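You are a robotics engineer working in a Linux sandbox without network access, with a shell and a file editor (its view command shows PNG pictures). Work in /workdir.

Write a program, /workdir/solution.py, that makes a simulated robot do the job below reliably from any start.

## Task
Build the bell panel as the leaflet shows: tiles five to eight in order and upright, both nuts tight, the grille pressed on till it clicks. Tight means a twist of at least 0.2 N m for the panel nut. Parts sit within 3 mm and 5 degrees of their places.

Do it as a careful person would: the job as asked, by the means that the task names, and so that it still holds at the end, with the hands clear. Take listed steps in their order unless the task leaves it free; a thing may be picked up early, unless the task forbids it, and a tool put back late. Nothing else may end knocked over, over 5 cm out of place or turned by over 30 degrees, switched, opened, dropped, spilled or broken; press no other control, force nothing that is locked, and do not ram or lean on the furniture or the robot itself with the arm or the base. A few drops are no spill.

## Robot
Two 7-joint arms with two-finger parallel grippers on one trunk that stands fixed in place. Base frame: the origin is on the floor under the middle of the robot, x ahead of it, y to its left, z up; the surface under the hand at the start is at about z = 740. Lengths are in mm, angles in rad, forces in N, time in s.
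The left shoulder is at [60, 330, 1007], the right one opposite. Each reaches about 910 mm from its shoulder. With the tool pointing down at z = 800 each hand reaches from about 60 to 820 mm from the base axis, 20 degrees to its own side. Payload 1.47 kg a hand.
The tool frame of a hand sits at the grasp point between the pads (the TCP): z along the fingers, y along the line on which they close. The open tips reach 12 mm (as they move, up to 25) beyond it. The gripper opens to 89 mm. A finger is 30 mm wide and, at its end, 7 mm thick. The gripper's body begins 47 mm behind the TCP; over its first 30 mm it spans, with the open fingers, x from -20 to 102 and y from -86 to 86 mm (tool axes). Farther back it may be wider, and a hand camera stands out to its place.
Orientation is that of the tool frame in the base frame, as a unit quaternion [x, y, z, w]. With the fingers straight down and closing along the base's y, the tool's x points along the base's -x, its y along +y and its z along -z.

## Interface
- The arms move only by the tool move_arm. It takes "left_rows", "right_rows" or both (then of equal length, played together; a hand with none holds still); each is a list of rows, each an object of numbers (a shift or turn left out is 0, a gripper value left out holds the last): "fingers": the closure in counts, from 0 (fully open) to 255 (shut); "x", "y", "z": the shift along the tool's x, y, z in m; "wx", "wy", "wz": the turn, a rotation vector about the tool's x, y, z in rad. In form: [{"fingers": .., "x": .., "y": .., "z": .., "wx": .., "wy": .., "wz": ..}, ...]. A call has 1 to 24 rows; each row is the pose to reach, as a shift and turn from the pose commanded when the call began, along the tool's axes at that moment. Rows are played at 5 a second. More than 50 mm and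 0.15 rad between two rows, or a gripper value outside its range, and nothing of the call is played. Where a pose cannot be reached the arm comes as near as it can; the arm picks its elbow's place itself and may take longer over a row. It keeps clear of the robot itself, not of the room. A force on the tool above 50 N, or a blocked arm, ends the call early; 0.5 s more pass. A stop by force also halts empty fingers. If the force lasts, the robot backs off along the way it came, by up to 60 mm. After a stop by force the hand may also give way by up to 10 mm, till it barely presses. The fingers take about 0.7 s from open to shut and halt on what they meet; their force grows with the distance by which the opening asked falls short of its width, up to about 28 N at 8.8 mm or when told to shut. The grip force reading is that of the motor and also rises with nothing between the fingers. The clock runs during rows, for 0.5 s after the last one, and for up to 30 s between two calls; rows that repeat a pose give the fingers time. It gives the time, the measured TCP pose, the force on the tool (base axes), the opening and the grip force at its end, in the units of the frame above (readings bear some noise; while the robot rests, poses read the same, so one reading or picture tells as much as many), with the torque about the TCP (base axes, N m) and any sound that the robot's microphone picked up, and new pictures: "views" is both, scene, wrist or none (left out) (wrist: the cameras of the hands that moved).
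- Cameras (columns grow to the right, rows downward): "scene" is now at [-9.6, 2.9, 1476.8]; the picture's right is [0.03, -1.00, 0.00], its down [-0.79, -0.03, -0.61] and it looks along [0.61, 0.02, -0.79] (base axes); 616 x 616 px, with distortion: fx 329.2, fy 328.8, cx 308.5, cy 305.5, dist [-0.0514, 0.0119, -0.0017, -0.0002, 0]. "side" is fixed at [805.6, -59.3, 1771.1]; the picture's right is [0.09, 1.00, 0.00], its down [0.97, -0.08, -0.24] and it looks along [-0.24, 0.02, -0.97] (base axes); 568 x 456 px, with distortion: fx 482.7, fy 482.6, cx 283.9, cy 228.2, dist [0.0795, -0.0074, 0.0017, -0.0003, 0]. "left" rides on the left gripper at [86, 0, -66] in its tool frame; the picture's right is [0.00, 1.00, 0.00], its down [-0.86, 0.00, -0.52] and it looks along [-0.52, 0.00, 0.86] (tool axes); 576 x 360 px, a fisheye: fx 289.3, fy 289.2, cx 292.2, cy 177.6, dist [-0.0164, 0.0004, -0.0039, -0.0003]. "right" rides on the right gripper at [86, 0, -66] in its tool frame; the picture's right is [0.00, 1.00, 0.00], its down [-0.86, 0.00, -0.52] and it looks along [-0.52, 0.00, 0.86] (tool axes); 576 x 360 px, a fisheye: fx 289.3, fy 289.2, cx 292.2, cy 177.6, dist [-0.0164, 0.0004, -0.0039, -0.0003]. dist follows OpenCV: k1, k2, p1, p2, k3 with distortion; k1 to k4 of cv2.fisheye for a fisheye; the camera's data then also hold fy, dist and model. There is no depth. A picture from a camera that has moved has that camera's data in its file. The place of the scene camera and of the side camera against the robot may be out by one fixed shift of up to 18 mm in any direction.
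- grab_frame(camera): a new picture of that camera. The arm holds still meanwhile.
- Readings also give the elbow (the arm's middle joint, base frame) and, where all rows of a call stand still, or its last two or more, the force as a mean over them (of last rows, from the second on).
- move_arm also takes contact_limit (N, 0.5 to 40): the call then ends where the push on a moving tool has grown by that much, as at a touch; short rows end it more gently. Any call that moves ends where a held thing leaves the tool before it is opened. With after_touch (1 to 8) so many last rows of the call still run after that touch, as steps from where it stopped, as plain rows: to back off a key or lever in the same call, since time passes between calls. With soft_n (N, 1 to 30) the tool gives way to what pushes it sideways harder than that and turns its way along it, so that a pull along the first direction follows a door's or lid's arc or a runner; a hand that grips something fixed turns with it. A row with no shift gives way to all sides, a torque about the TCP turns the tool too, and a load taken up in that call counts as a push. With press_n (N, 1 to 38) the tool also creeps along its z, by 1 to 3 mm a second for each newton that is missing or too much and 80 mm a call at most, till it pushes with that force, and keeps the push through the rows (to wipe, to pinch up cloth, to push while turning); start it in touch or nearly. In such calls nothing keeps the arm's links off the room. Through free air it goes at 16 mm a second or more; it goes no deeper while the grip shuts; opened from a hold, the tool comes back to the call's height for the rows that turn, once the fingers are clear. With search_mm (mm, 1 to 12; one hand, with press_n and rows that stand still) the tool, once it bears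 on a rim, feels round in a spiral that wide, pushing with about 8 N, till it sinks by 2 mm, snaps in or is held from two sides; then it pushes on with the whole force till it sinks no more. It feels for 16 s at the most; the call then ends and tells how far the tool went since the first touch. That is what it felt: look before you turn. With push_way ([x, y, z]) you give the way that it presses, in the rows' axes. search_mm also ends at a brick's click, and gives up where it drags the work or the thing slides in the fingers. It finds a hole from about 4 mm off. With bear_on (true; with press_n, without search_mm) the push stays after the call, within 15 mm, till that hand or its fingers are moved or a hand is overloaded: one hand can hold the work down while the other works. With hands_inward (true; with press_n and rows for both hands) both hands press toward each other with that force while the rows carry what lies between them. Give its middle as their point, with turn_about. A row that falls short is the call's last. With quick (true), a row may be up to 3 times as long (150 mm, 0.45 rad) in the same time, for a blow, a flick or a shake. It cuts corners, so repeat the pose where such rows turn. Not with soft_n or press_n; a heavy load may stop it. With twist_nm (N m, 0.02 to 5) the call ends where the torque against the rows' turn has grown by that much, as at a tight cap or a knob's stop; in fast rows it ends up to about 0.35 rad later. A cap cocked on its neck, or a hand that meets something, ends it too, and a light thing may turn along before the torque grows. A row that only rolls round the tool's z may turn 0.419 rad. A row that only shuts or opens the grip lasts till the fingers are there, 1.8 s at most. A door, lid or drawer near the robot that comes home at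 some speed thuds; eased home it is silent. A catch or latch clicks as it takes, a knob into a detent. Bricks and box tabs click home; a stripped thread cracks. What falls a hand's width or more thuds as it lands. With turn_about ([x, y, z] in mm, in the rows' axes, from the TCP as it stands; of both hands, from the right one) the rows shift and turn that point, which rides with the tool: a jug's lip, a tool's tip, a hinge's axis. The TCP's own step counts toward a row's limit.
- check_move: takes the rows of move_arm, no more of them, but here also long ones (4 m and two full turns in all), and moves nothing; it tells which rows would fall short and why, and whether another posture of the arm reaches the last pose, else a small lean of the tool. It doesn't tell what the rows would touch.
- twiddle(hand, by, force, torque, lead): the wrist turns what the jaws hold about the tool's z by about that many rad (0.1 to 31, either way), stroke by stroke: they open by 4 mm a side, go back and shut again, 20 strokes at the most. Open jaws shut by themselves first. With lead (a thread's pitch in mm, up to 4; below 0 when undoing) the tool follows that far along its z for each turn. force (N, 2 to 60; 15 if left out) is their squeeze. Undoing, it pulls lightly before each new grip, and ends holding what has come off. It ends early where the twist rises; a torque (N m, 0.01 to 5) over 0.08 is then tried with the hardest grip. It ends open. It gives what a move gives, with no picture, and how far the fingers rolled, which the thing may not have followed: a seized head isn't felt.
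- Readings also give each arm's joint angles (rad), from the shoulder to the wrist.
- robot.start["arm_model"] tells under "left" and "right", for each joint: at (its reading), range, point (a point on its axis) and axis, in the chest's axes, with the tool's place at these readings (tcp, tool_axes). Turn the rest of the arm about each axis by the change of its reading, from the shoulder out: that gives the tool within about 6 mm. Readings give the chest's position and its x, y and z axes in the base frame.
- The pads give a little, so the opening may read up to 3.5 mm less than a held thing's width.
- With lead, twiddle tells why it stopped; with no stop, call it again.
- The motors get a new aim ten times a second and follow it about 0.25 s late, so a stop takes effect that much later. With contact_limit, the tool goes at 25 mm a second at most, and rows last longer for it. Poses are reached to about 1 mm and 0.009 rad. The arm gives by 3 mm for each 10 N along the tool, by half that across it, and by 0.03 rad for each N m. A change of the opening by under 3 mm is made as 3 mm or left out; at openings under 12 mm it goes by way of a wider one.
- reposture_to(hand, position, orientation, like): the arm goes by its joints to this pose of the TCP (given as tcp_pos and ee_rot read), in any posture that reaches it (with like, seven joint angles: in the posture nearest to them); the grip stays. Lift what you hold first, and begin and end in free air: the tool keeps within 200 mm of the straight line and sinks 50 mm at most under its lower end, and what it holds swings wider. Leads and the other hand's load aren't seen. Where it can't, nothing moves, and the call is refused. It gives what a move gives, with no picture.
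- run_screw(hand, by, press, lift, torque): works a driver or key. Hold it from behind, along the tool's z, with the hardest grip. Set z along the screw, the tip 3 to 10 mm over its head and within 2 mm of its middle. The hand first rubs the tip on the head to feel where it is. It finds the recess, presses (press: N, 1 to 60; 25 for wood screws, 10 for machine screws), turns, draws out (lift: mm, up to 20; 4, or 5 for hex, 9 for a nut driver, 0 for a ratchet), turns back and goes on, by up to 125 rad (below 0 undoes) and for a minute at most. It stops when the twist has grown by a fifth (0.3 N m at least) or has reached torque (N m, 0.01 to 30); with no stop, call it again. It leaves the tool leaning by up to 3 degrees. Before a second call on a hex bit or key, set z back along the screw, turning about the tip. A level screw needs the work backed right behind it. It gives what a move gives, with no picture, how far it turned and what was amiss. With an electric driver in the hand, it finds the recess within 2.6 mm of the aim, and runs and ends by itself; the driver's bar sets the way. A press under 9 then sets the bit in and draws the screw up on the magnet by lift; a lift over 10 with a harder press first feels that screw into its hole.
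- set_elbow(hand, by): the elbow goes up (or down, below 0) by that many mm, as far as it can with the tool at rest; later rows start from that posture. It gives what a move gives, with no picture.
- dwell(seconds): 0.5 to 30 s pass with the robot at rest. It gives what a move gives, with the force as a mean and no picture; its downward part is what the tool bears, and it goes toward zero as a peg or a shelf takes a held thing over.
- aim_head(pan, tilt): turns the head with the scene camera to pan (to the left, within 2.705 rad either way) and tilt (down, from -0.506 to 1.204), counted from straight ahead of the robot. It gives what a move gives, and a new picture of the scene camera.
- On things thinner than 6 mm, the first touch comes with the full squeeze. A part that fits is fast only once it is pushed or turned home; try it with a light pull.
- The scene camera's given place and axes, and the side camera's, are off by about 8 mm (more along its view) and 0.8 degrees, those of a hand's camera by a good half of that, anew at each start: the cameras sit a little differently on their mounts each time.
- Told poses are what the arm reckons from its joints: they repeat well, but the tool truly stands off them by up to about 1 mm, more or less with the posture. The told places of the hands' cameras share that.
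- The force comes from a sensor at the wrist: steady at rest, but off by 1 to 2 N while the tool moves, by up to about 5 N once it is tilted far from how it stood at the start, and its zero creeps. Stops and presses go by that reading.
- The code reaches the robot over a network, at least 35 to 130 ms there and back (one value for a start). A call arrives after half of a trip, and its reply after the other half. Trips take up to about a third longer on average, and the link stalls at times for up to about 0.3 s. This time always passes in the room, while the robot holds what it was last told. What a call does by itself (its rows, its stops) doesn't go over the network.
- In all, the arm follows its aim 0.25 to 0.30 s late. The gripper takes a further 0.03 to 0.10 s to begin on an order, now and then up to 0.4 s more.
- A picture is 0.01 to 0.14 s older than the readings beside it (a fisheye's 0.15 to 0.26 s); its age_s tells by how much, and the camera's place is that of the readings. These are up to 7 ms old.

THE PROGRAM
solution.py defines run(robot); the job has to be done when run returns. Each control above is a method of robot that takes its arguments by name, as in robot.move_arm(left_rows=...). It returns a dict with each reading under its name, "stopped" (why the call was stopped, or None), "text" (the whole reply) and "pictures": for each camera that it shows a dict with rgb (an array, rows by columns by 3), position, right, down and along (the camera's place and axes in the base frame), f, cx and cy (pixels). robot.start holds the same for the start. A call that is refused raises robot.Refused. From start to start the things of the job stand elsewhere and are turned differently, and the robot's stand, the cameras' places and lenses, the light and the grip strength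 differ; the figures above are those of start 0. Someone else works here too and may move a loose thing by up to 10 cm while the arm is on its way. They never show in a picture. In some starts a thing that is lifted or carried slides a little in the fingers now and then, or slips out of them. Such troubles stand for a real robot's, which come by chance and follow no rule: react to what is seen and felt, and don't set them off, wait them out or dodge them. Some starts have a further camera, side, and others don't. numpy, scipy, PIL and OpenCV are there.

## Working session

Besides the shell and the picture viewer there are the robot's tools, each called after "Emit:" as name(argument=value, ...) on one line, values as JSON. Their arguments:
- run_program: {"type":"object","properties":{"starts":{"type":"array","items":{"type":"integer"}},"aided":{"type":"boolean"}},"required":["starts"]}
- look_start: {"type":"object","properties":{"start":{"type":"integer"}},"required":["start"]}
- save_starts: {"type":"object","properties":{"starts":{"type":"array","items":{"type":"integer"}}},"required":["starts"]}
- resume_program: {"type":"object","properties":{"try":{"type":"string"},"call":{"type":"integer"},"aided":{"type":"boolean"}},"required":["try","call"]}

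Start 0 reads:
clock: 0.0
left_tcp_pos: [370.1, 127.5, 1104.7]
left_ee_rot: [0.0, 1.0, 0.0, 0.0]
left_contact_force: [0.0, 0.0, 0.0]
left_ft_torque: [0.0, 0.0, 0.0]
left_opening: 88.8
left_finger_force: 0.2
left_joint angles: [1.059, -0.389, -0.377, 1.998, -0.141, 1.508, -2.424]
left_elbow: [43.8, 396.8, 1296.9]
right_tcp_pos: [425.2, -182.3, 1038.0]
right_ee_rot: [-0.001, 1.0, 0.0, 0.001]
right_contact_force: [0.0, 0.0, 0.0]
right_ft_torque: [0.0, 0.0, 0.0]
right_opening: 88.8
right_finger_force: 0.1
right_joint angles: [1.424, -0.48, -0.852, 2.119, -0.363, 1.367, -2.433]
right_elbow: [83.9, -439.1, 1283.1]
chest position: [-0.1, -0.0, 1007.1]
chest axes: [[1.0, 0.0, 0.0], [0.0, 1.0, 0.0], [0.0, 0.0, 1.0]]
head pan, tilt: [0.031, 0.909]
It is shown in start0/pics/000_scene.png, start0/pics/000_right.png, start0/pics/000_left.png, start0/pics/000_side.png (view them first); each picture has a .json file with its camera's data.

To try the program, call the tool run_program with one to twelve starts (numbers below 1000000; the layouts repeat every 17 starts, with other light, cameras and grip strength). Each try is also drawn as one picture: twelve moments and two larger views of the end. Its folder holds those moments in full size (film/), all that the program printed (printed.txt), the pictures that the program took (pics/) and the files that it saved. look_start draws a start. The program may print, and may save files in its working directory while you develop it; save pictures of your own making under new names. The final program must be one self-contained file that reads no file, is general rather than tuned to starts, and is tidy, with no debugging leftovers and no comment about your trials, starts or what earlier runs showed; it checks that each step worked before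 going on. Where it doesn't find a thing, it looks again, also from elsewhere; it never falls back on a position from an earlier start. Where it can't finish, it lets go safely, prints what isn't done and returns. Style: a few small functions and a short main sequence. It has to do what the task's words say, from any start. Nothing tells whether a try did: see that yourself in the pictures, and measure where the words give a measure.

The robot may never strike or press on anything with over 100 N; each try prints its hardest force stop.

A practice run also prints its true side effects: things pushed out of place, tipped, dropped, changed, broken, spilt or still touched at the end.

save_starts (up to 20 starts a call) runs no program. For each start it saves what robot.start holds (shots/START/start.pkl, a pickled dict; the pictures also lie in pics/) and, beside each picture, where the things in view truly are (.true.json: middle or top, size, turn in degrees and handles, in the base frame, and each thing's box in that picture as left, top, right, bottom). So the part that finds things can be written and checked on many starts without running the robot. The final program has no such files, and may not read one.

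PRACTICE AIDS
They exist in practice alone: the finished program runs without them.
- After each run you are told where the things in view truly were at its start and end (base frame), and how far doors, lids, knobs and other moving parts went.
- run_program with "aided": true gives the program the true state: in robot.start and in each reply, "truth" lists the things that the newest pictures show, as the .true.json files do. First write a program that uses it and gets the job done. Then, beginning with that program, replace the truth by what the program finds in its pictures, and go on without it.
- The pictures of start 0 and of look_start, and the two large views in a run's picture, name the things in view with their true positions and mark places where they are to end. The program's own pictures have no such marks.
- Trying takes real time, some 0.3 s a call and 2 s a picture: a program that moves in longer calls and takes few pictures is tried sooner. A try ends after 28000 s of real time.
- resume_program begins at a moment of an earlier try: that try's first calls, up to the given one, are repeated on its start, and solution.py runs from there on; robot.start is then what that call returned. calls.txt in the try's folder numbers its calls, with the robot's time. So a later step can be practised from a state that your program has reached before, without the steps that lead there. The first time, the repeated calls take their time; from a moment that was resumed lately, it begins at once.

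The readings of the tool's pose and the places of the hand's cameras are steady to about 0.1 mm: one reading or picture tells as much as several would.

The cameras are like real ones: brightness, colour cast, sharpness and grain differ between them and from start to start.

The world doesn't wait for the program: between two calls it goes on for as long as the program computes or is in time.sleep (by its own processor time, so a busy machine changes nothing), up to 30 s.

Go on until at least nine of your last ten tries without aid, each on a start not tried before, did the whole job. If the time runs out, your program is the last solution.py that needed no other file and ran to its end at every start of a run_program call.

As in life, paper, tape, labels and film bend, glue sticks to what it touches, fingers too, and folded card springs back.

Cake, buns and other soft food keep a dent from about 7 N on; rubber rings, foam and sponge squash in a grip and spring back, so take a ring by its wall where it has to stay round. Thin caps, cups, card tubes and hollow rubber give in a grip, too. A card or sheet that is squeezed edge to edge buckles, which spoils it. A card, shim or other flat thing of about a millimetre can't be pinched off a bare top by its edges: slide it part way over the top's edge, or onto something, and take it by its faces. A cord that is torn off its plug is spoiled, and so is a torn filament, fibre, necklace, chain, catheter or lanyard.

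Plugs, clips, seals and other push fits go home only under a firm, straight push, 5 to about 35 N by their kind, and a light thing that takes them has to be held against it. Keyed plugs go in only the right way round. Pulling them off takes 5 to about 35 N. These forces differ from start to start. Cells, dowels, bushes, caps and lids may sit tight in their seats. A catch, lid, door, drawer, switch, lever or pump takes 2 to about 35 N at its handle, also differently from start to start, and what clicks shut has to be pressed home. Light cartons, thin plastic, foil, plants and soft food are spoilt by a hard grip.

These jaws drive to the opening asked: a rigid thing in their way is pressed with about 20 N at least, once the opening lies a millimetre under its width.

```bash
cd /workdir; ls -laR . | head -50; cat start0/pics/*.json; nproc; free -g; python3 -c "import cv2, numpy, scipy; print(cv2.__version__, numpy.__version__, scipy.__version__)"
```

```text
.:
total 16
drwxr-xr-x  4 agent agent 4096 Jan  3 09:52 .
drwxr-xr-x 22 root  root  4096 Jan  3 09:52 ..
drwxr-xr-x  2 agent agent 4096 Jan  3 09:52 pics
drwxr-xr-x  3 agent agent 4096 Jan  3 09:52 start0

./pics:
total 8
drwxr-xr-x 2 agent agent 4096 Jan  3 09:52 .
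drwxr-xr-x 4 agent agent 4096 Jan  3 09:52 ..

./start0:
total 12
drwxr-xr-x 3 agent agent 4096 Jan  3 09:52 .
drwxr-xr-x 4 agent agent 4096 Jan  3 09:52 ..
drwxr-xr-x 2 agent agent 4096 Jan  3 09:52 pics

./start0/pics:
total 1372
drwxr-xr-x 2 agent agent   4096 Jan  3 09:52 .
drwxr-xr-x 3 agent agent   4096 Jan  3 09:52 ..
-rw-r--r-- 1 agent agent    268 Jan  1  1970 000_left.json
-rw-r--r-- 1 agent agent 279362 Jan  1  1970 000_left.png
-rw-r--r-- 1 agent agent    270 Jan  1  1970 000_right.json
-rw-r--r-- 1 agent agent 297074 Jan  1  1970 000_right.png
-rw-r--r-- 1 agent agent    272 Jan  1  1970 000_scene.json
-rw-r--r-- 1 agent agent 425040 Jan  1  1970 000_scene.png
-rw-r--r-- 1 agent agent    274 Jan  1  1970 000_side.json
-rw-r--r-- 1 agent agent 371737 Jan  1  1970 000_side.png
{"position": [284.0, 126.7, 1171.4], "right": [0.0, 1.0, 0.0003], "down": [0.8558, -0.0002, 0.5173], "along": [0.5173, 0.0002, -0.8558], "f": 289.3, "cx": 292.2, "cy": 177.6, "fy": 289.2, "dist": [-0.0164, 0.0004, -0.0039, -0.0003], "model": "fisheye", "age_s": 0.232}{"position": [337.8, -182.9, 1105.3], "right": [-0.0024, 1.0, 0.0006], "down": [0.8554, 0.0018, 0.518], "along": [0.518, 0.0017, -0.8554], "f": 289.3, "cx": 292.2, "cy": 177.6, "fy": 289.2, "dist": [-0.0164, 0.0004, -0.0039, -0.0003], "model": "fisheye", "age_s": 0.232}{"position": [-9.6, 2.9, 1476.8], "right": [0.0322, -0.9995, 0.0], "down": [-0.789, -0.0254, -0.6138], "along": [0.6135, 0.0198, -0.7895], "f": 329.2, "cx": 308.5, "cy": 305.5, "fy": 328.8, "dist": [-0.0514, 0.0119, -0.0017, -0.0002, 0], "model": "radial", "age_s": 0.021}{"position": [805.6, -59.3, 1771.1], "right": [0.0866, 0.9962, 0.0], "down": [0.9681, -0.0841, -0.2361], "along": [-0.2352, 0.0204, -0.9717], "f": 482.7, "cx": 283.9, "cy": 228.2, "fy": 482.6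, "dist": [0.0795, -0.0074, 0.0017, -0.0003, 0], "model": "radial", "age_s": 0.064}2
               total        used        free      shared  buff/cache   available
Mem:               3           0           3           0           0           3
Swap:              0           0           0
4.12.0 2.3.5 1.16.1
```

View /workdir/start0/pics/000_scene.png

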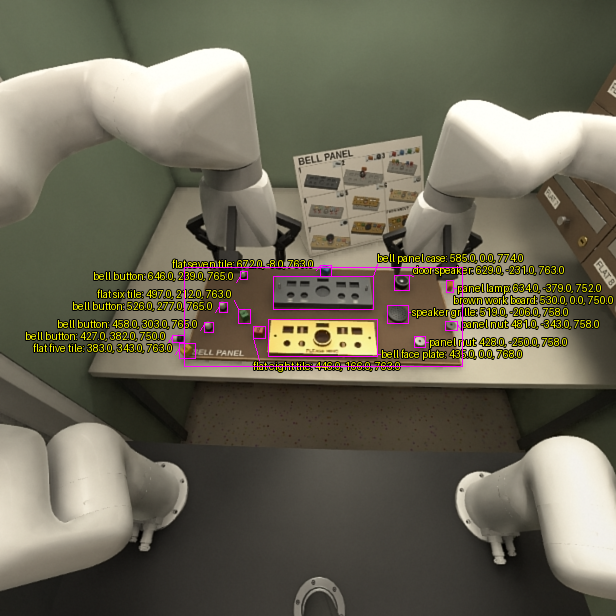

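View /workdir/start0/pics/000_right.png

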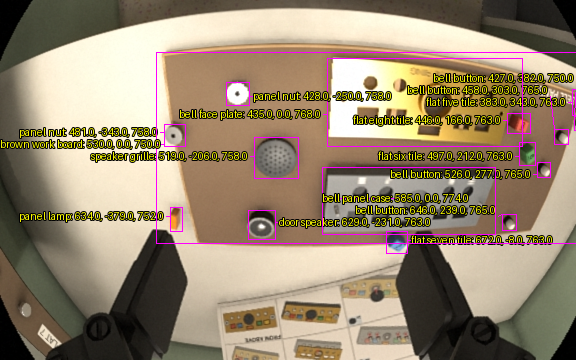

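View /workdir/start0/pics/000_left.png

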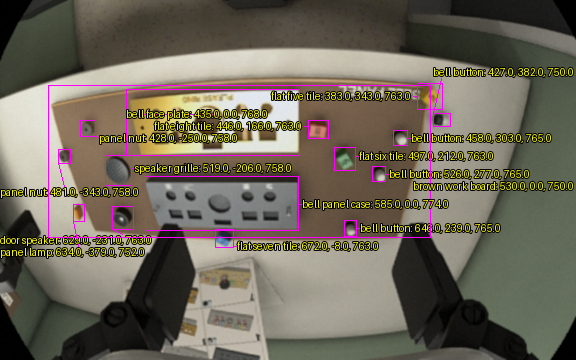

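View /workdir/start0/pics/000_side.png

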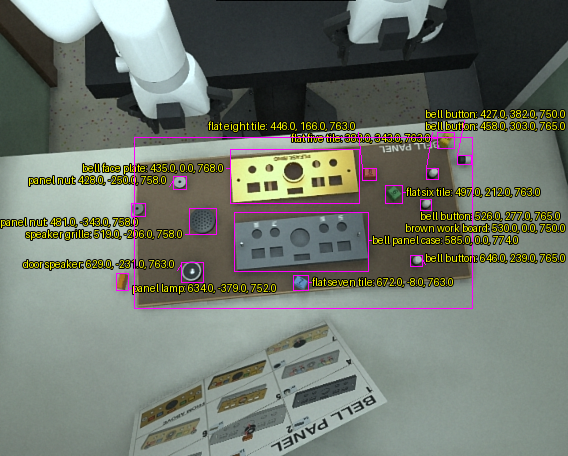

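Emit:
save_starts(starts=[0,1,2,3,4,5,6,7,8,9,10,11,12,13,14,15,16])

```text
shots/0: start.pkl, pics/000_scene.true.json, pics/000_right.true.json, pics/000_left.true.json, pics/000_side.true.json
shots/1: start.pkl, pics/000_scene.true.json, pics/000_right.true.json, pics/000_left.true.json, pics/000_side.true.json
shots/2: start.pkl, pics/000_scene.true.json, pics/000_right.true.json, pics/000_left.true.json, pics/000_side.true.json
shots/3: start.pkl, pics/000_scene.true.json, pics/000_right.true.json, pics/000_left.true.json, pics/000_side.true.json
shots/4: start.pkl, pics/000_scene.true.json, pics/000_right.true.json, pics/000_left.true.json, pics/000_side.true.json
shots/5: start.pkl, pics/000_scene.true.json, pics/000_right.true.json, pics/000_left.true.json, pics/000_side.true.json
shots/6: start.pkl, pics/000_scene.true.json, pics/000_right.true.json, pics/000_left.true.json, pics/000_side.true.json
shots/7: start.pkl, pics/000_scene.true.json, pics/000_right.true.json, pics/000_left.true.json, pics/000_side.true.json
shots/8: start.pkl, pics/000_scene.true.json, pics/000_right.true.json, pics/000_left.true.json, pics/000_side.true.json
shots/9: start.pkl, pics/000_scene.true.json, pics/000_right.true.json, pics/000_left.true.json, pics/000_side.true.json
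shots/10: start.pkl, pics/000_scene.true.json, pics/000_right.true.json, pics/000_left.true.json, pics/000_side.true.json
shots/11: start.pkl, pics/000_scene.true.json, pics/000_right.true.json, pics/000_left.true.json, pics/000_side.true.json
shots/12: start.pkl, pics/000_scene.true.json, pics/000_right.true.json, pics/000_left.true.json, pics/000_side.true.json
shots/13: start.pkl, pics/000_scene.true.json, pics/000_right.true.json, pics/000_left.true.json, pics/000_side.true.json
shots/14: start.pkl, pics/000_scene.true.json, pics/000_right.true.json, pics/000_left.true.json, pics/000_side.true.json
shots/15: start.pkl, pics/000_scene.true.json, pics/000_right.true.json, pics/000_left.true.json, pics/000_side.true.json
shots/16: start.pkl, pics/000_scene.true.json, pics/000_right.true.json, pics/000_left.true.json, pics/000_side.true.json
```

```bash
cd /workdir; ls -R shots/0; cat shots/0/pics/000_scene.true.json; echo; python3 -c "
import pickle
s=pickle.load(open('shots/0/start.pkl','rb'))
for k,v in s.items():
    if k=='pictures':
        for c,p in v.items():
            print(c,{a:(b.shape if a=='rgb' else b) for a,b in p.items()})
    else: print(k,':',v)
"
```

```text
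shots/0:
pics
start.pkl

shots/0/pics:
000_left.json
000_left.png
000_left.true.json
000_right.json
000_right.png
000_right.true.json
000_scene.json
000_scene.png
000_scene.true.json
000_side.json
000_side.png
000_side.true.json
{"time_s": 0.0, "things": [{"name": "door speaker", "centre": [629.0, -231.0, 763.0], "size": [40.0, 40.0, 22.0], "yaw": 46.0, "tilt": 0, "foot_top_z": [752.0, 774.0], "box": [394, 275, 409, 290]}, {"name": "panel lamp", "centre": [634.0, -379.0, 752.0], "size": [32.0, 12.0, 23.0], "yaw": 165.0, "tilt": 0, "foot_top_z": [740.0, 763.0], "box": [446, 280, 453, 292]}, {"name": "flat five tile", "centre": [383.0, 343.0, 763.0], "size": [26.0, 20.0, 23.0], "yaw": 142.0, "tilt": 0, "foot_top_z": [752.0, 775.0], "box": [179, 343, 195, 358]}, {"name": "bell button", "centre": [526.0, 277.0, 765.0], "size": [20.0, 20.0, 26.0], "yaw": -151.0, "tilt": 0, "foot_top_z": [752.0, 777.0], "box": [219, 302, 227, 312]}, {"name": "flat six tile", "centre": [497.0, 212.0, 763.0], "size": [26.0, 20.0, 23.0], "yaw": 34.0, "tilt": 0, "foot_top_z": [752.0, 775.0], "box": [238, 309, 250, 323]}, {"name": "bell button", "centre": [458.0, 303.0, 765.0], "size": [20.0, 20.0, 26.0], "yaw": -175.0, "tilt": 0, "foot_top_z": [752.0, 777.0], "box": [204, 322, 213, 332]}, {"name": "flat seven tile", "centre": [672.0, -8.0, 763.0], "size": [26.0, 20.0, 23.0], "yaw": 57.0, "tilt": 0, "foot_top_z": [752.0, 775.0], "box": [320, 265, 331, 276]}, {"name": "bell button", "centre": [427.0, 382.0, 750.0], "size": [20.0, 20.0, 26.0], "yaw": 178.0, "tilt": 90, "foot_top_z": [738.0, 762.0], "box": [172, 335, 184, 342]}, {"name": "flat eight tile", "centre": [446.0, 166.0, 763.0], "size": [26.0, 20.0, 23.0], "yaw": 83.0, "tilt": 0, "foot_top_z": [752.0, 775.0], "box": [253, 326, 265, 338]}, {"name":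 "bell button", "centre": [646.0, 239.0, 765.0], "size": [20.0, 20.0, 26.0], "yaw": 13.0, "tilt": 0, "foot_top_z": [752.0, 777.0], "box": [240, 271, 247, 279]}, {"name": "bell face plate", "centre": [435.0, 0.0, 768.0], "size": [274.0, 100.0, 16.0], "yaw": -90.0, "tilt": 0, "foot_top_z": [760.0, 776.0], "box": [268, 319, 377, 356]}, {"name": "panel nut", "centre": [428.0, -250.0, 758.0], "size": [26.0, 26.0, 13.0], "yaw": 131.0, "tilt": 0, "foot_top_z": [752.0, 765.0], "box": [414, 336, 425, 347]}, {"name": "panel nut", "centre": [481.0, -343.0, 758.0], "size": [26.0, 26.0, 13.0], "yaw": -72.0, "tilt": 0, "foot_top_z": [752.0, 765.0], "box": [445, 321, 457, 330]}, {"name": "speaker grille", "centre": [519.0, -206.0, 758.0], "size": [56.0, 56.0, 12.0], "yaw": 178.0, "tilt": 0, "foot_top_z": [752.0, 764.0], "box": [387, 305, 408, 323]}, {"name": "brown work board", "centre": [530.0, 0.0, 750.0], "size": [700.0, 320.0, 20.0], "yaw": -90.0, "tilt": 0, "foot_top_z": [740.0, 760.0], "box": [184, 267, 462, 366]}, {"name": "bell panel case", "centre": [585.0, 0.0, 774.0], "size": [274.0, 100.0, 45.0], "yaw": -90.0, "tilt": 0, "foot_top_z": [752.0, 797.0], "box": [273, 276, 373, 309]}]}
stopped : None
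text : clock: 0.0
left_tcp_pos: [370.1, 127.5, 1104.7]
left_ee_rot: [0.0, 1.0, 0.0, 0.0]
left_contact_force: [0.0, 0.0, 0.0]
left_ft_torque: [0.0, 0.0, 0.0]
left_opening: 88.8
left_finger_force: 0.2
left_joint angles: [1.059, -0.389, -0.377, 1.998, -0.141, 1.508, -2.424]
left_elbow: [43.8, 396.8, 1296.9]
right_tcp_pos: [425.2, -182.3, 1038.0]
right_ee_rot: [-0.001, 1.0, 0.0, 0.001]
right_contact_force: [0.0, 0.0, 0.0]
right_ft_torque: [0.0, 0.0, 0.0]
right_opening: 88.8
right_finger_force: 0.1
right_joint angles: [1.424, -0.48, -0.852, 2.119, -0.363, 1.367, -2.433]
right_elbow: [83.9, -439.1, 1283.1]
chest position: [-0.1, -0.0, 1007.1]
chest axes: [[1.0, 0.0, 0.0], [0.0, 1.0, 0.0], [0.0, 0.0, 1.0]]
head pan, tilt: [0.031, 0.909]
clock : 0.0
left_tcp_pos : [370.1, 127.5, 1104.7]
left_ee_rot : [0.0, 1.0, 0.0, 0.0]
left_contact_force : [0.0, 0.0, 0.0]
left_ft_torque : [0.0, 0.0, 0.0]
left_opening : 88.8
left_finger_force : 0.2
left_joint angles : [1.059, -0.389, -0.377, 1.998, -0.141, 1.508, -2.424]
left_elbow : [43.8, 396.8, 1296.9]
right_tcp_pos : [425.2, -182.3, 1038.0]
right_ee_rot : [-0.001, 1.0, 0.0, 0.001]
right_contact_force : [0.0, 0.0, 0.0]
right_ft_torque : [0.0, 0.0, 0.0]
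right_opening : 88.8
right_finger_force : 0.1
right_joint angles : [1.424, -0.48, -0.852, 2.119, -0.363, 1.367, -2.433]
right_elbow : [83.9, -439.1, 1283.1]
chest position : [-0.1, -0.0, 1007.1]
chest axes : [[1.0, 0.0, 0.0], [0.0, 1.0, 0.0], [0.0, 0.0, 1.0]]
head pan, tilt : [0.031, 0.909]
scene {'position': array([  -9.6,    2.9, 1476.8]), 'right': array([ 0.0322, -0.9995,  0.    ]), 'down': array([-0.789 , -0.0254, -0.6138]), 'along': array([ 0.6135,  0.0198, -0.7895]), 'f': 329.2, 'cx': 308.5, 'cy': 305.5, 'fy': 328.8, 'dist': array([-0.0514,  0.0119, -0.0017, -0.0002,  0.    ]), 'model': 'radial', 'age_s': 0.021, 'rgb': (616, 616, 3)}
right {'position': array([ 337.8, -182.9, 1105.3]), 'right': array([-2.4e-03,  1.0e+00,  6.0e-04]), 'down': array([0.8554, 0.0018, 0.518 ]), 'along': array([ 0.518 ,  0.0017, -0.8554]), 'f': 289.3, 'cx': 292.2, 'cy': 177.6, 'fy': 289.2, 'dist': array([-0.0164,  0.0004, -0.0039, -0.0003]), 'model': 'fisheye', 'age_s': 0.232, 'rgb': (360, 576, 3)}
left {'position': array([ 284. ,  126.7, 1171.4]), 'right': array([0.e+00, 1.e+00, 3.e-04]), 'down': array([ 8.558e-01, -2.000e-04,  5.173e-01]), 'along': array([ 5.173e-01,  2.000e-04, -8.558e-01]), 'f': 289.3, 'cx': 292.2, 'cy': 177.6, 'fy': 289.2, 'dist': array([-0.0164,  0.0004, -0.0039, -0.0003]), 'model': 'fisheye', 'age_s': 0.232, 'rgb': (360, 576, 3)}
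side {'position': array([ 805.6,  -59.3, 1771.1]), 'right': array([0.0866, 0.9962, 0.    ]), 'down': array([ 0.9681, -0.0841, -0.2361]), 'along': array([-0.2352,  0.0204, -0.9717]), 'f': 482.7, 'cx': 283.9, 'cy': 228.2, 'fy': 482.6, 'dist': array([ 0.0795, -0.0074,  0.0017, -0.0003,  0.    ]), 'model': 'radial', 'age_s': 0.064, 'rgb': (456, 568, 3)}
arm_model : {'left': {'at': [1.05941, -0.38973, -0.37699, 1.99927, -0.14085, 1.50796, -2.42496], 'range': [[-3.05433, 3.05433], [-2.02458, 2.05949], [-3.05433, 3.05433], [-0.05236, 3.15905], [-3.05433, 3.05433], [-1.65806, 3.10669], [-3.05433, 3.05433]], 'point': [[60.0, 330.0, 0.0], [60.0, 330.0, 0.0], [5.5, 427.1, 271.0], [44.5, 397.2, 289.6], [312.9, 177.5, 344.6], [312.9, 177.5, 344.6], [370.1, 127.6, 247.6]], 'axis': [[0.0, 0.0, -1.0], [0.8721, 0.4894, 0.0], [0.1859, -0.3313, -0.925], [0.6441, 0.752, -0.1399], [-0.7521, 0.656, 0.063], [0.6573, 0.7536, 0.0002], [0.0, -0.0004, 1.0]], 'slides': [False, False, False, False, False, False, False], 'tcp': [370.1, 127.6, 97.8], 'tool_axes': [[-1.0, 0.0006, 0.0], [0.0006, 1.0, 0.0004], [0.0, 0.0004, -1.0]]}, 'right': {'at': [1.42419, -0.47979, -0.8512, 2.11831, -0.36233, 1.36607, -2.43369], 'range': [[-3.05433, 3.05433], [-2.02458, 2.05949], [-3.05433, 3.05433], [-0.05236, 3.15905], [-3.05433, 3.05433], [-1.65806, 3.10669], [-3.05433, 3.05433]], 'point': [[60.0, -330.0, 0.0], [60.0, -330.0, 0.0], [40.2, -463.8, 259.9], [83.8, -439.2, 275.9], [367.3, -232.1, 277.7], [367.3, -232.1, 277.7], [425.1, -182.5, 180.8]], 'axis': [[0.0, 0.0, 1.0], [-0.9893, 0.146, 0.0], [-0.0674, -0.4567, 0.8871], [-0.5546, 0.7562, 0.3472], [0.7432, 0.6378, -0.202], [-0.6513, 0.7589, 0.0001], [0.0009, 0.0009, -1.0]], 'slides': [False, False, False, False, False, False, False], 'tcp': [425.2, -182.3, 31.0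], 'tool_axes': [[-1.0, -0.0013, -0.0009], [-0.0013, 1.0, 0.0009], [0.0009, 0.0009, -1.0]]}}
```

```bash
cd /workdir; python3 -c "
import pickle,json,glob
for i in range(17):
    s=pickle.load(open(f'shots/{i}/start.pkl','rb'))
    print('==',i,s['left_tcp_pos'],s['right_tcp_pos'],s['left_ee_rot'],s['right_ee_rot'],s['chest position'],s['head pan, tilt'],list(s['pictures']), s['pictures']['scene']['rgb'].shape, s['pictures']['left']['f'])
    seen={}
    for f in glob.glob(f'shots/{i}/pics/*.true.json'):
        for t in json.load(open(f))['things']:
            seen[(t['name'],tuple(t['centre']))]=t
    for k in sorted(seen):
        t=seen[k]; print('   ',t['name'],t['centre'],t['size'],t['yaw'],t['tilt'],t['foot_top_z'], {a:b for a,b in t.items() if a not in ('name','centre','size','yaw','tilt','foot_top_z','box')} or '')
"
```

```text
== 0 [370.1, 127.5, 1104.7] [425.2, -182.3, 1038.0] [0.0, 1.0, 0.0, 0.0] [-0.001, 1.0, 0.0, 0.001] [-0.1, -0.0, 1007.1] [0.031, 0.909] ['scene', 'right', 'left', 'side'] (616, 616, 3) 289.3
    bell button [427.0, 382.0, 750.0] [20.0, 20.0, 26.0] 178.0 90 [738.0, 762.0] 
    bell button [458.0, 303.0, 765.0] [20.0, 20.0, 26.0] -175.0 0 [752.0, 777.0] 
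    bell button [526.0, 277.0, 765.0] [20.0, 20.0, 26.0] -151.0 0 [752.0, 777.0] 
    bell button [646.0, 239.0, 765.0] [20.0, 20.0, 26.0] 13.0 0 [752.0, 777.0] 
    bell face plate [435.0, 0.0, 768.0] [274.0, 100.0, 16.0] -90.0 0 [760.0, 776.0] 
    bell panel case [585.0, 0.0, 774.0] [274.0, 100.0, 45.0] -90.0 0 [752.0, 797.0] 
    brown work board [530.0, 0.0, 750.0] [700.0, 320.0, 20.0] -90.0 0 [740.0, 760.0] 
    door speaker [629.0, -231.0, 763.0] [40.0, 40.0, 22.0] 46.0 0 [752.0, 774.0] 
    flat eight tile [446.0, 166.0, 763.0] [26.0, 20.0, 23.0] 83.0 0 [752.0, 775.0] 
    flat five tile [383.0, 343.0, 763.0] [26.0, 20.0, 23.0] 142.0 0 [752.0, 775.0] 
    flat seven tile [672.0, -8.0, 763.0] [26.0, 20.0, 23.0] 57.0 0 [752.0, 775.0] 
    flat six tile [497.0, 212.0, 763.0] [26.0, 20.0, 23.0] 34.0 0 [752.0, 775.0] 
    panel lamp [634.0, -379.0, 752.0] [32.0, 12.0, 23.0] 165.0 0 [740.0, 763.0] 
    panel nut [428.0, -250.0, 758.0] [26.0, 26.0, 13.0] 131.0 0 [752.0, 765.0] 
    panel nut [481.0, -343.0, 758.0] [26.0, 26.0, 13.0] -72.0 0 [752.0, 765.0] 
    speaker grille [519.0, -206.0, 758.0] [56.0, 56.0, 12.0] 178.0 0 [752.0, 764.0] Traceback (most recent call last):
  File "<string>", line 5, in <module>
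    print('==',i,s['left_tcp_pos'],s['right_tcp_pos'],s['left_ee_rot'],s['right_ee_rot'],s['chest position'],s['head pan, tilt'],list(s['pictures']), s['pictures']['scene']['rgb'].shape, s['pictures']['left']['f'])
                                                                                                             ~^^^^^^^^^^^^^^^^^^
KeyError: 'head pan, tilt'
```

```bash
cd /workdir; python3 -c "
import pickle,json,glob
for i in range(17):
    s=pickle.load(open(f'shots/{i}/start.pkl','rb'))
    print('==',i,s['left_tcp_pos'],s['right_tcp_pos'],s['left_ee_rot'],s['right_ee_rot'],s.get('chest position'),s.get('head pan, tilt'),list(s['pictures']), s['pictures']['scene']['rgb'].shape, s['pictures']['left']['f'])
    seen={}
    for f in glob.glob(f'shots/{i}/pics/*.true.json'):
        for t in json.load(open(f))['things']:
            seen[(t['name'],tuple(t['centre']))]=t
    out=[]
    for k in sorted(seen):
        t=seen[k]; out.append('%s %s y%d%s'%(t['name'].replace('bell ','').replace('flat ','').replace('panel ','').replace(' tile','').replace('brown work ',''),[int(v) for v in t['centre']],t['yaw'],' T%d'%t['tilt'] if t['tilt'] else ''))
    print('   ','; '.join(out))
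"
```

```text
== 0 [370.1, 127.5, 1104.7] [425.2, -182.3, 1038.0] [0.0, 1.0, 0.0, 0.0] [-0.001, 1.0, 0.0, 0.001] [-0.1, -0.0, 1007.1] [0.031, 0.909] ['scene', 'right', 'left', 'side'] (616, 616, 3) 289.3
    button [427, 382, 750] y178 T90; button [458, 303, 765] y-175; button [526, 277, 765] y-151; button [646, 239, 765] y13; face plate [435, 0, 768] y-90; case [585, 0, 774] y-90; board [530, 0, 750] y-90; door speaker [629, -231, 763] y46; eight [446, 166, 763] y83; five [383, 343, 763] y142; seven [672, -8, 763] y57; six [497, 212, 763] y34; lamp [634, -379, 752] y165; nut [428, -250, 758] y131; nut [481, -343, 758] y-72; speaker grille [519, -206, 758] y178
== 1 [397.8, 236.5, 1035.5] [384.8, -73.4, 1102.2] [-0.001, 1.0, 0.0, 0.0] [0.0, 1.0, 0.001, 0.001] [-0.1, -0.1, 1007.0] None ['scene', 'right', 'left', 'side'] (616, 616, 3) 289.3
    button [379, 431, 750] y-175 T90; button [434, 306, 765] y61; button [508, 391, 765] y68; button [533, 245, 765] y-166; face plate [385, 50, 768] y-90; case [535, 50, 774] y-90; board [480, 50, 750] y-90; door speaker [322, -281, 763] y-76; eight [364, 299, 763] y-6; five [340, 365, 763] y72; seven [621, 111, 763] y26; six [538, 290, 763] y23; lamp [588, -213, 763] y-122; nut [309, -116, 749] y15 T31; nut [615, -292, 758] y-140; speaker grille [456, -247, 758] y-16
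== 2 [440.7, 424.5, 1093.5] [388.6, -46.2, 1100.6] [0.001, 1.0, 0.0, 0.0] [0.0, 1.0, 0.0, 0.0] [0.1, -0.2, 1007.1] None ['scene', 'right', 'left', 'side'] (616, 616, 3) 289.3Traceback (most recent call last):
  File "<string>", line 12, in <module>
    t=seen[k]; out.append('%s %s y%d%s'%(t['name'].replace('bell ','').replace('flat ','').replace('panel ','').replace(' tile','').replace('brown work ',''),[int(v) for v in t['centre']],t['yaw'],' T%d'%t['tilt'] if t['tilt'] else ''))
                                                                                                                                                                                            ~^^^^^^^
KeyError: 'yaw'
```

```bash
cd /workdir; cat > summ.py <<'E'
import pickle,json,glob,sys
for i in map(int,sys.argv[1:]):
    s=pickle.load(open(f'shots/{i}/start.pkl','rb'))
    print('==',i,s['left_tcp_pos'],s['right_tcp_pos'],s.get('head pan, tilt'),list(s['pictures']), s['pictures']['scene']['position'])
    seen={}
    for f in glob.glob(f'shots/{i}/pics/*.true.json'):
        for t in json.load(open(f))['things']:
            seen[(t['name'],tuple(t.get('centre',t.get('top',[]))))]=t
    out=[]
    for k in sorted(seen):
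        t=seen[k]
        if 'yaw' not in t: out.append(str(t)); continue
        out.append('%s %s y%d%s'%(t['name'].replace('bell ','').replace('flat ','').replace('panel ','').replace(' tile','').replace('brown work ',''),[int(v) for v in t['centre']],t['yaw'],' T%d'%t['tilt'] if t['tilt'] else ''))
    print('   ','; '.join(out))
E
python3 summ.py $(seq 0 16)
```

```text
== 0 [370.1, 127.5, 1104.7] [425.2, -182.3, 1038.0] [0.031, 0.909] ['scene', 'right', 'left', 'side'] [  -9.6    2.9 1476.8]
    button [427, 382, 750] y178 T90; button [458, 303, 765] y-175; button [526, 277, 765] y-151; button [646, 239, 765] y13; face plate [435, 0, 768] y-90; case [585, 0, 774] y-90; board [530, 0, 750] y-90; door speaker [629, -231, 763] y46; eight [446, 166, 763] y83; five [383, 343, 763] y142; seven [672, -8, 763] y57; six [497, 212, 763] y34; lamp [634, -379, 752] y165; nut [428, -250, 758] y131; nut [481, -343, 758] y-72; speaker grille [519, -206, 758] y178
== 1 [397.8, 236.5, 1035.5] [384.8, -73.4, 1102.2] None ['scene', 'right', 'left', 'side'] [ 663.2   85.9 1810.5]
    button [379, 431, 750] y-175 T90; button [434, 306, 765] y61; button [508, 391, 765] y68; button [533, 245, 765] y-166; face plate [385, 50, 768] y-90; case [535, 50, 774] y-90; board [480, 50, 750] y-90; door speaker [322, -281, 763] y-76; eight [364, 299, 763] y-6; five [340, 365, 763] y72; seven [621, 111, 763] y26; six [538, 290, 763] y23; lamp [588, -213, 763] y-122; nut [309, -116, 749] y15 T31; nut [615, -292, 758] y-140; speaker grille [456, -247, 758] y-16
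== 2 [440.7, 424.5, 1093.5] [388.6, -46.2, 1100.6] None ['scene', 'right', 'left', 'side'] [ 597.9  -39.6 1770.7]
    button [343, 352, 765] y119; button [490, 419, 765] y33; button [516, 462, 765] y51; button [606, 381, 765] y-9; face plate [385, 150, 768] y-90; door speaker [652, -132, 758] y79 T27; eight [614, 242, 763] y-85; five [319, 526, 753] y-124 T90; seven [582, 336, 763] y134; six [672, 491, 753] y-20 T90; {'name': 'letter box door of flat 8', 'centre': [342.0, -446.0, 1007.0], 'handles': [[319.0, -427.0, 990.0]], 'moves': 'turns', 'axis': [0.0, 0.0, -1.0], 'pivot': [475.0, -445.0, 954.0], 'now': 0.0, 'shut_open': [0.0, 88.0]}; {'name': 'letter flap of flat 8', 'centre': [342.0, -446.0, 1040.0], 'handles': [[342.0, -445.0, 1034.0]], 'moves': 'turns', 'axis': [-1.0, 0.0, 0.0], 'pivot': [475.0, -446.0, 1054.0], 'now': -0.0, 'shut_open': [0.0, 80.0]}; lamp [576, -195, 763] y-56; nut [438, -197, 758] y95; nut [466, -135, 758] y-80; speaker grille [324, -168, 758] y-103
== 3 [424.3, 184.1, 1033.6] [425.6, -182.2, 1025.2] None ['scene', 'right', 'left', 'side'] [ 711.  -260.9 2058. ]
    button [476, 231, 765] y-84; button [544, 207, 765] y165; button [571, 280, 765] y104; button [620, 289, 765] y97; face plate [385, -50, 768] y-90; case [535, -50, 774] y-90; board [480, -50, 750] y-90; door speaker [630, -272, 763] y-14; eight [364, 187, 763] y59; five [295, 133, 750] y-20 T90; seven [628, 148, 763] y73; six [662, 49, 753] y130 T90; lamp [561, -365, 763] y-95; nut [455, -306, 758] y144; nut [512, -277, 758] y47; speaker grille [315, -236, 756] y-111 T23
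== 4 [433.7, 161.7, 1014.5] [429.2, -173.6, 1046.5] None ['scene', 'right', 'left', 'side'] [ 416.2   87.2 2148.7]
    button [285, 287, 765] y0; button [391, 310, 753] y10; button [511, 222, 765] y59; button [572, 38, 765] y112; face plate [335, -50, 768] y-90; case [485, -50, 774] y-90; board [430, -50, 750] y-90; door speaker [549, -276, 763] y-143; eight [494, 324, 750] y-164 T90; five [473, 122, 763] y140; seven [245, 176, 750] y-75 T90; six [286, 154, 763] y-8; lamp [461, -416, 746] y-179 T90; nut [490, -226, 758] y-122; nut [604, -119, 753] y91 T90; speaker grille [323, -311, 758] y0
== 5 [379.4, 265.1, 1097.1] [383.9, -79.5, 1066.1] None ['scene', 'right', 'left', 'side'] [ 377.3  -70.6 1776.2]
    button [556, 246, 765] y64; button [576, 396, 765] y22; button [644, 399, 765] y-180; button [693, 336, 765] y-96; face plate [485, 50, 768] y-90; case [635, 50, 774] y-90; board [580, 50, 750] y-90; door speaker [749, -246, 759] y19 T33; eight [731, -64, 763] y-75; five [486, 249, 763] y-40; seven [512, 381, 763] y82; six [390, 294, 750] y66 T90; lamp [635, -318, 752] y-175; nut [410, -287, 749] y-110 T30; nut [733, -122, 758] y166; speaker grille [490, -217, 758] y-61
== 6 [384.4, 258.2, 1074.7] [461.5, -24.3, 1030.5] None ['scene', 'right', 'left', 'side'] [ 102.5 -586.  1200.7]
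    button [328, 499, 749] y-90 T106; button [553, 479, 765] y-18; button [569, 334, 765] y58; button [688, 463, 765] y35; face plate [435, 150, 768] y-90; case [585, 150, 774] y-90; board [530, 150, 750] y-90; door speaker [417, -211, 758] y158 T28; eight [414, 428, 763] y-68; five [601, 524, 753] y159 T90; seven [670, 225, 763] y93; six [520, 321, 763] y39; lamp [597, -168, 763] y-54; nut [485, -152, 758] y-173; nut [670, -3, 758] y-135; speaker grille [506, -87, 758] y19
== 7 [387.7, 252.8, 1056.6] [432.2, -166.4, 1056.8] None ['scene', 'right', 'left', 'side'] [ 606.7  126.6 2146.5]
    button [443, 344, 765] y-172; button [491, 243, 765] y-34; button [534, 167, 765] y142; button [556, 326, 765] y58; face plate [435, 0, 768] y-90; case [585, 0, 774] y-90; board [530, 0, 750] y-90; door speaker [507, -282, 763] y102; eight [471, 190, 763] y173; five [538, 211, 763] y80; seven [653, 385, 750] y-10 T90; six [393, 193, 763] y3; lamp [590, -368, 752] y-14; nut [487, -183, 758] y117; nut [561, -236, 758] y4; speaker grille [438, -355, 756] y95 T23
== 8 [417.4, 198.6, 1077.0] [452.0, -99.9, 1015.1] None ['scene', 'right', 'left', 'side'] [ 270.8 -181.  2121.3]
    button [532, 306, 765] y-119; button [583, 347, 765] y-122; button [708, -26, 765] y176; button [717, 301, 765] y41; face plate [485, 50, 768] y-90; case [635, 50, 774] y-90; board [580, 50, 750] y-90; door speaker [427, -187, 763] y-163; eight [611, 267, 763] y28; five [677, 431, 753] y-85 T90; seven [764, 54, 753] y-68 T90; six [651, 321, 763] y-40; lamp [620, -324, 746] y140 T90; nut [551, -128, 758] y117; nut [614, -183, 758] y-75; speaker grille [750, -158, 755] y110 T19
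== 9 [432.5, 363.7, 1060.4] [462.7, 3.3, 1056.6] None ['scene', 'right', 'left', 'side'] [ 580.2   68.4 1774.8]
    button [461, 470, 765] y95; button [524, 530, 750] y178 T90; button [553, 313, 765] y-174; button [577, 487, 765] y30; face plate [385, 150, 768] y-90; case [535, 150, 774] y-90; board [480, 150, 750] y-90; door speaker [602, -31, 763] y61; eight [631, 82, 763] y5; five [502, 354, 763] y7; seven [400, 341, 763] y-76; six [325, 439, 763] y2; lamp [476, -166, 763] y85; nut [498, -31, 758] y86; nut [627, 27, 758] y88; speaker grille [335, -193, 755] y157 T20
== 10 [517.8, 339.1, 1041.5] [380.2, -93.4, 1092.3] None ['scene', 'right', 'left', 'side'] [ 591.2 -159.9 1758.1]
    button [321, 215, 765] y178; button [440, 437, 749] y42 T100; button [453, 264, 765] y-133; button [574, 271, 765] y5; face plate [335, 50, 768] y-90; case [485, 50, 774] y-90; board [430, 50, 750] y-90; door speaker [577, -67, 763] y54; eight [587, 359, 763] y-1; five [605, 429, 753] y-110 T90; seven [378, 272, 763] y105; six [493, 351, 763] y-107; lamp [440, -295, 763] y-4; nut [292, -262, 758] y-161; nut [368, -198, 758] y95; speaker grille [268, -174, 758] y1 T26
== 11 [374.4, 271.2, 1105.5] [443.6, -131.8, 1052.7] None ['scene', 'right', 'left', 'side'] [ 676.1 -603.2 1578.8]
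    button [495, 366, 765] y-15; button [595, 295, 765] y98; button [675, 348, 765] y30; button [687, 64, 765] y148; face plate [435, 50, 768] y-90; case [585, 50, 774] y-90; board [530, 50, 750] y-90; door speaker [686, -233, 763] y40; eight [442, 265, 763] y43; five [596, 229, 763] y105; seven [380, 362, 763] y-156; six [679, 191, 763] y-93; lamp [553, -320, 746] y49 T90; nut [422, -165, 758] y-1; nut [680, -24, 758] y-74; speaker grille [361, -246, 755] y101 T20
== 12 [379.7, 265.7, 1105.7] [382.0, -85.9, 1088.7] None ['scene', 'right', 'left', 'side'] [ 217.9  -23.2 1775.8]
    button [230, 378, 749] y-42 T103; button [417, 322, 765] y-132; button [543, 319, 765] y-107; button [552, 239, 765] y-137; face plate [335, 50, 768] y-90; case [485, 50, 774] y-90; board [430, 50, 750] y-90; door speaker [577, -277, 763] y81; eight [572, 27, 763] y-156; five [358, 289, 763] y-70; seven [272, 301, 763] y140; six [573, 361, 763] y85; lamp [445, -279, 763] y-49; nut [303, -193, 758] y96; nut [483, -132, 758] y175; speaker grille [333, -264, 758] y156
== 13 [454.5, 441.6, 1091.4] [461.8, 27.5, 1027.9] None ['scene', 'right', 'left', 'side'] [ 764.4  -34.7 2086.8]
    button [299, 487, 750] y0 T90; button [421, 435, 765] y63; button [484, 374, 765] y-66; button [578, 221, 765] y-85; face plate [335, 100, 768] y-90; case [485, 100, 774] y-90; board [430, 100, 750] y-90; door speaker [559, -85, 763] y31; eight [242, 306, 753] y22 T90; five [346, 427, 763] y-170; seven [583, 446, 763] y-127; six [459, 336, 763] y-92; lamp [497, -189, 763] y2; nut [308, -194, 758] y136; nut [367, -154, 758] y-70; speaker grille [584, -239, 755] y115 T18
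== 14 [404.7, 224.5, 1027.4] [445.1, -127.5, 1055.1] [-0.089, 0.977] ['scene', 'right', 'left', 'side'] [ -15.3   -7.7 1470.8]
    button [325, 172, 765] y-41; button [475, 342, 749] y-179 T100; button [519, 294, 765] y49; button [605, 295, 765] y-8; face plate [385, -50, 768] y-90; case [535, -50, 774] y-90; board [480, -50, 750] y-90; door speaker [415, -248, 763] y114; eight [454, 125, 763] y-161; five [375, 224, 763] y-44; seven [675, 92, 750] y83 T90; six [371, 119, 763] y-95; lamp [515, -385, 763] y-147; nut [357, -399, 758] y134; nut [424, -322, 758] y-166; speaker grille [523, -265, 758] y-15
== 15 [200.0, 588.0, 1079.3] [461.2, -37.0, 1002.9] None ['scene', 'right', 'left', 'side'] [ 175.1  249.7 1825.2]
    button [410, 370, 753] y-6; button [468, 329, 765] y12; button [556, 274, 765] y-18; button [603, 397, 765] y-81; face plate [485, 100, 768] y-90; case [635, 100, 774] y-90; board [580, 100, 750] y-90; door speaker [736, 131, 763] y-119; eight [470, 277, 763] y28; five [479, 397, 763] y132; seven [695, 349, 763] y159; six [715, 275, 763] y-121; lamp [628, -221, 763] y144; nut [440, -221, 758] y-94; nut [505, -144, 758] y-144; speaker grille [744, -20, 757] y-101 T25
== 16 [360.4, 154.5, 1100.2] [416.4, -202.7, 1071.0] None ['scene', 'right', 'left', 'side'] [ 143.2 -647.9 1883.8]
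    button [410, 336, 753] y106; button [448, 174, 765] y-13; button [604, 270, 765] y-165; button [708, 144, 765] y-176; face plate [485, 0, 768] y-90; door speaker [499, -290, 763] y177; eight [533, 170, 763] y-55; five [621, 331, 763] y-113; seven [453, 238, 763] y104; six [498, 303, 763] y-67; {'name': 'letter box door of flat 8', 'centre': [442.0, -596.0, 1007.0], 'handles': [[419.0, -577.0, 990.0]], 'moves': 'turns', 'axis': [0.0, 0.0, -1.0], 'pivot': [575.0, -595.0, 954.0], 'now': 0.0, 'shut_open': [0.0, 88.0]}; {'name': 'letter flap of flat 8', 'centre': [442.0, -596.0, 1040.0], 'handles': [[442.0, -595.0, 1034.0]], 'moves': 'turns', 'axis': [-1.0, 0.0, 0.0], 'pivot': [575.0, -596.0, 1054.0], 'now': -0.0, 'shut_open': [0.0, 80.0]}; lamp [654, -254, 763] y163; nut [446, -221, 758] y-26; nut [574, -198, 758] y-25; speaker grille [743, -293, 757] y-172 T25
```

```bash
cd /workdir; python3 -c "
import cv2,numpy as np
ims=[cv2.imread(f'shots/{i}/pics/000_scene.png') for i in range(17)]
print([im.shape for im in ims])
cv2.imwrite('pics/m0.png',np.vstack([np.hstack(ims[0:3]),np.hstack(ims[3:6])]))
im=cv2.imread('shots/0/pics/000_scene.png')
cv2.imwrite('pics/m1.png',cv2.resize(im[120:380,170:470],None,fx=5,fy=5,interpolation=cv2.INTER_CUBIC))
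"
```

```text
[(616, 616, 3), (616, 616, 3), (616, 616, 3), (616, 616, 3), (616, 616, 3), (616, 616, 3), (616, 616, 3), (616, 616, 3), (616, 616, 3), (616, 616, 3), (616, 616, 3), (616, 616, 3), (616, 616, 3), (616, 616, 3), (616, 616, 3), (616, 616, 3), (616, 616, 3)]
```

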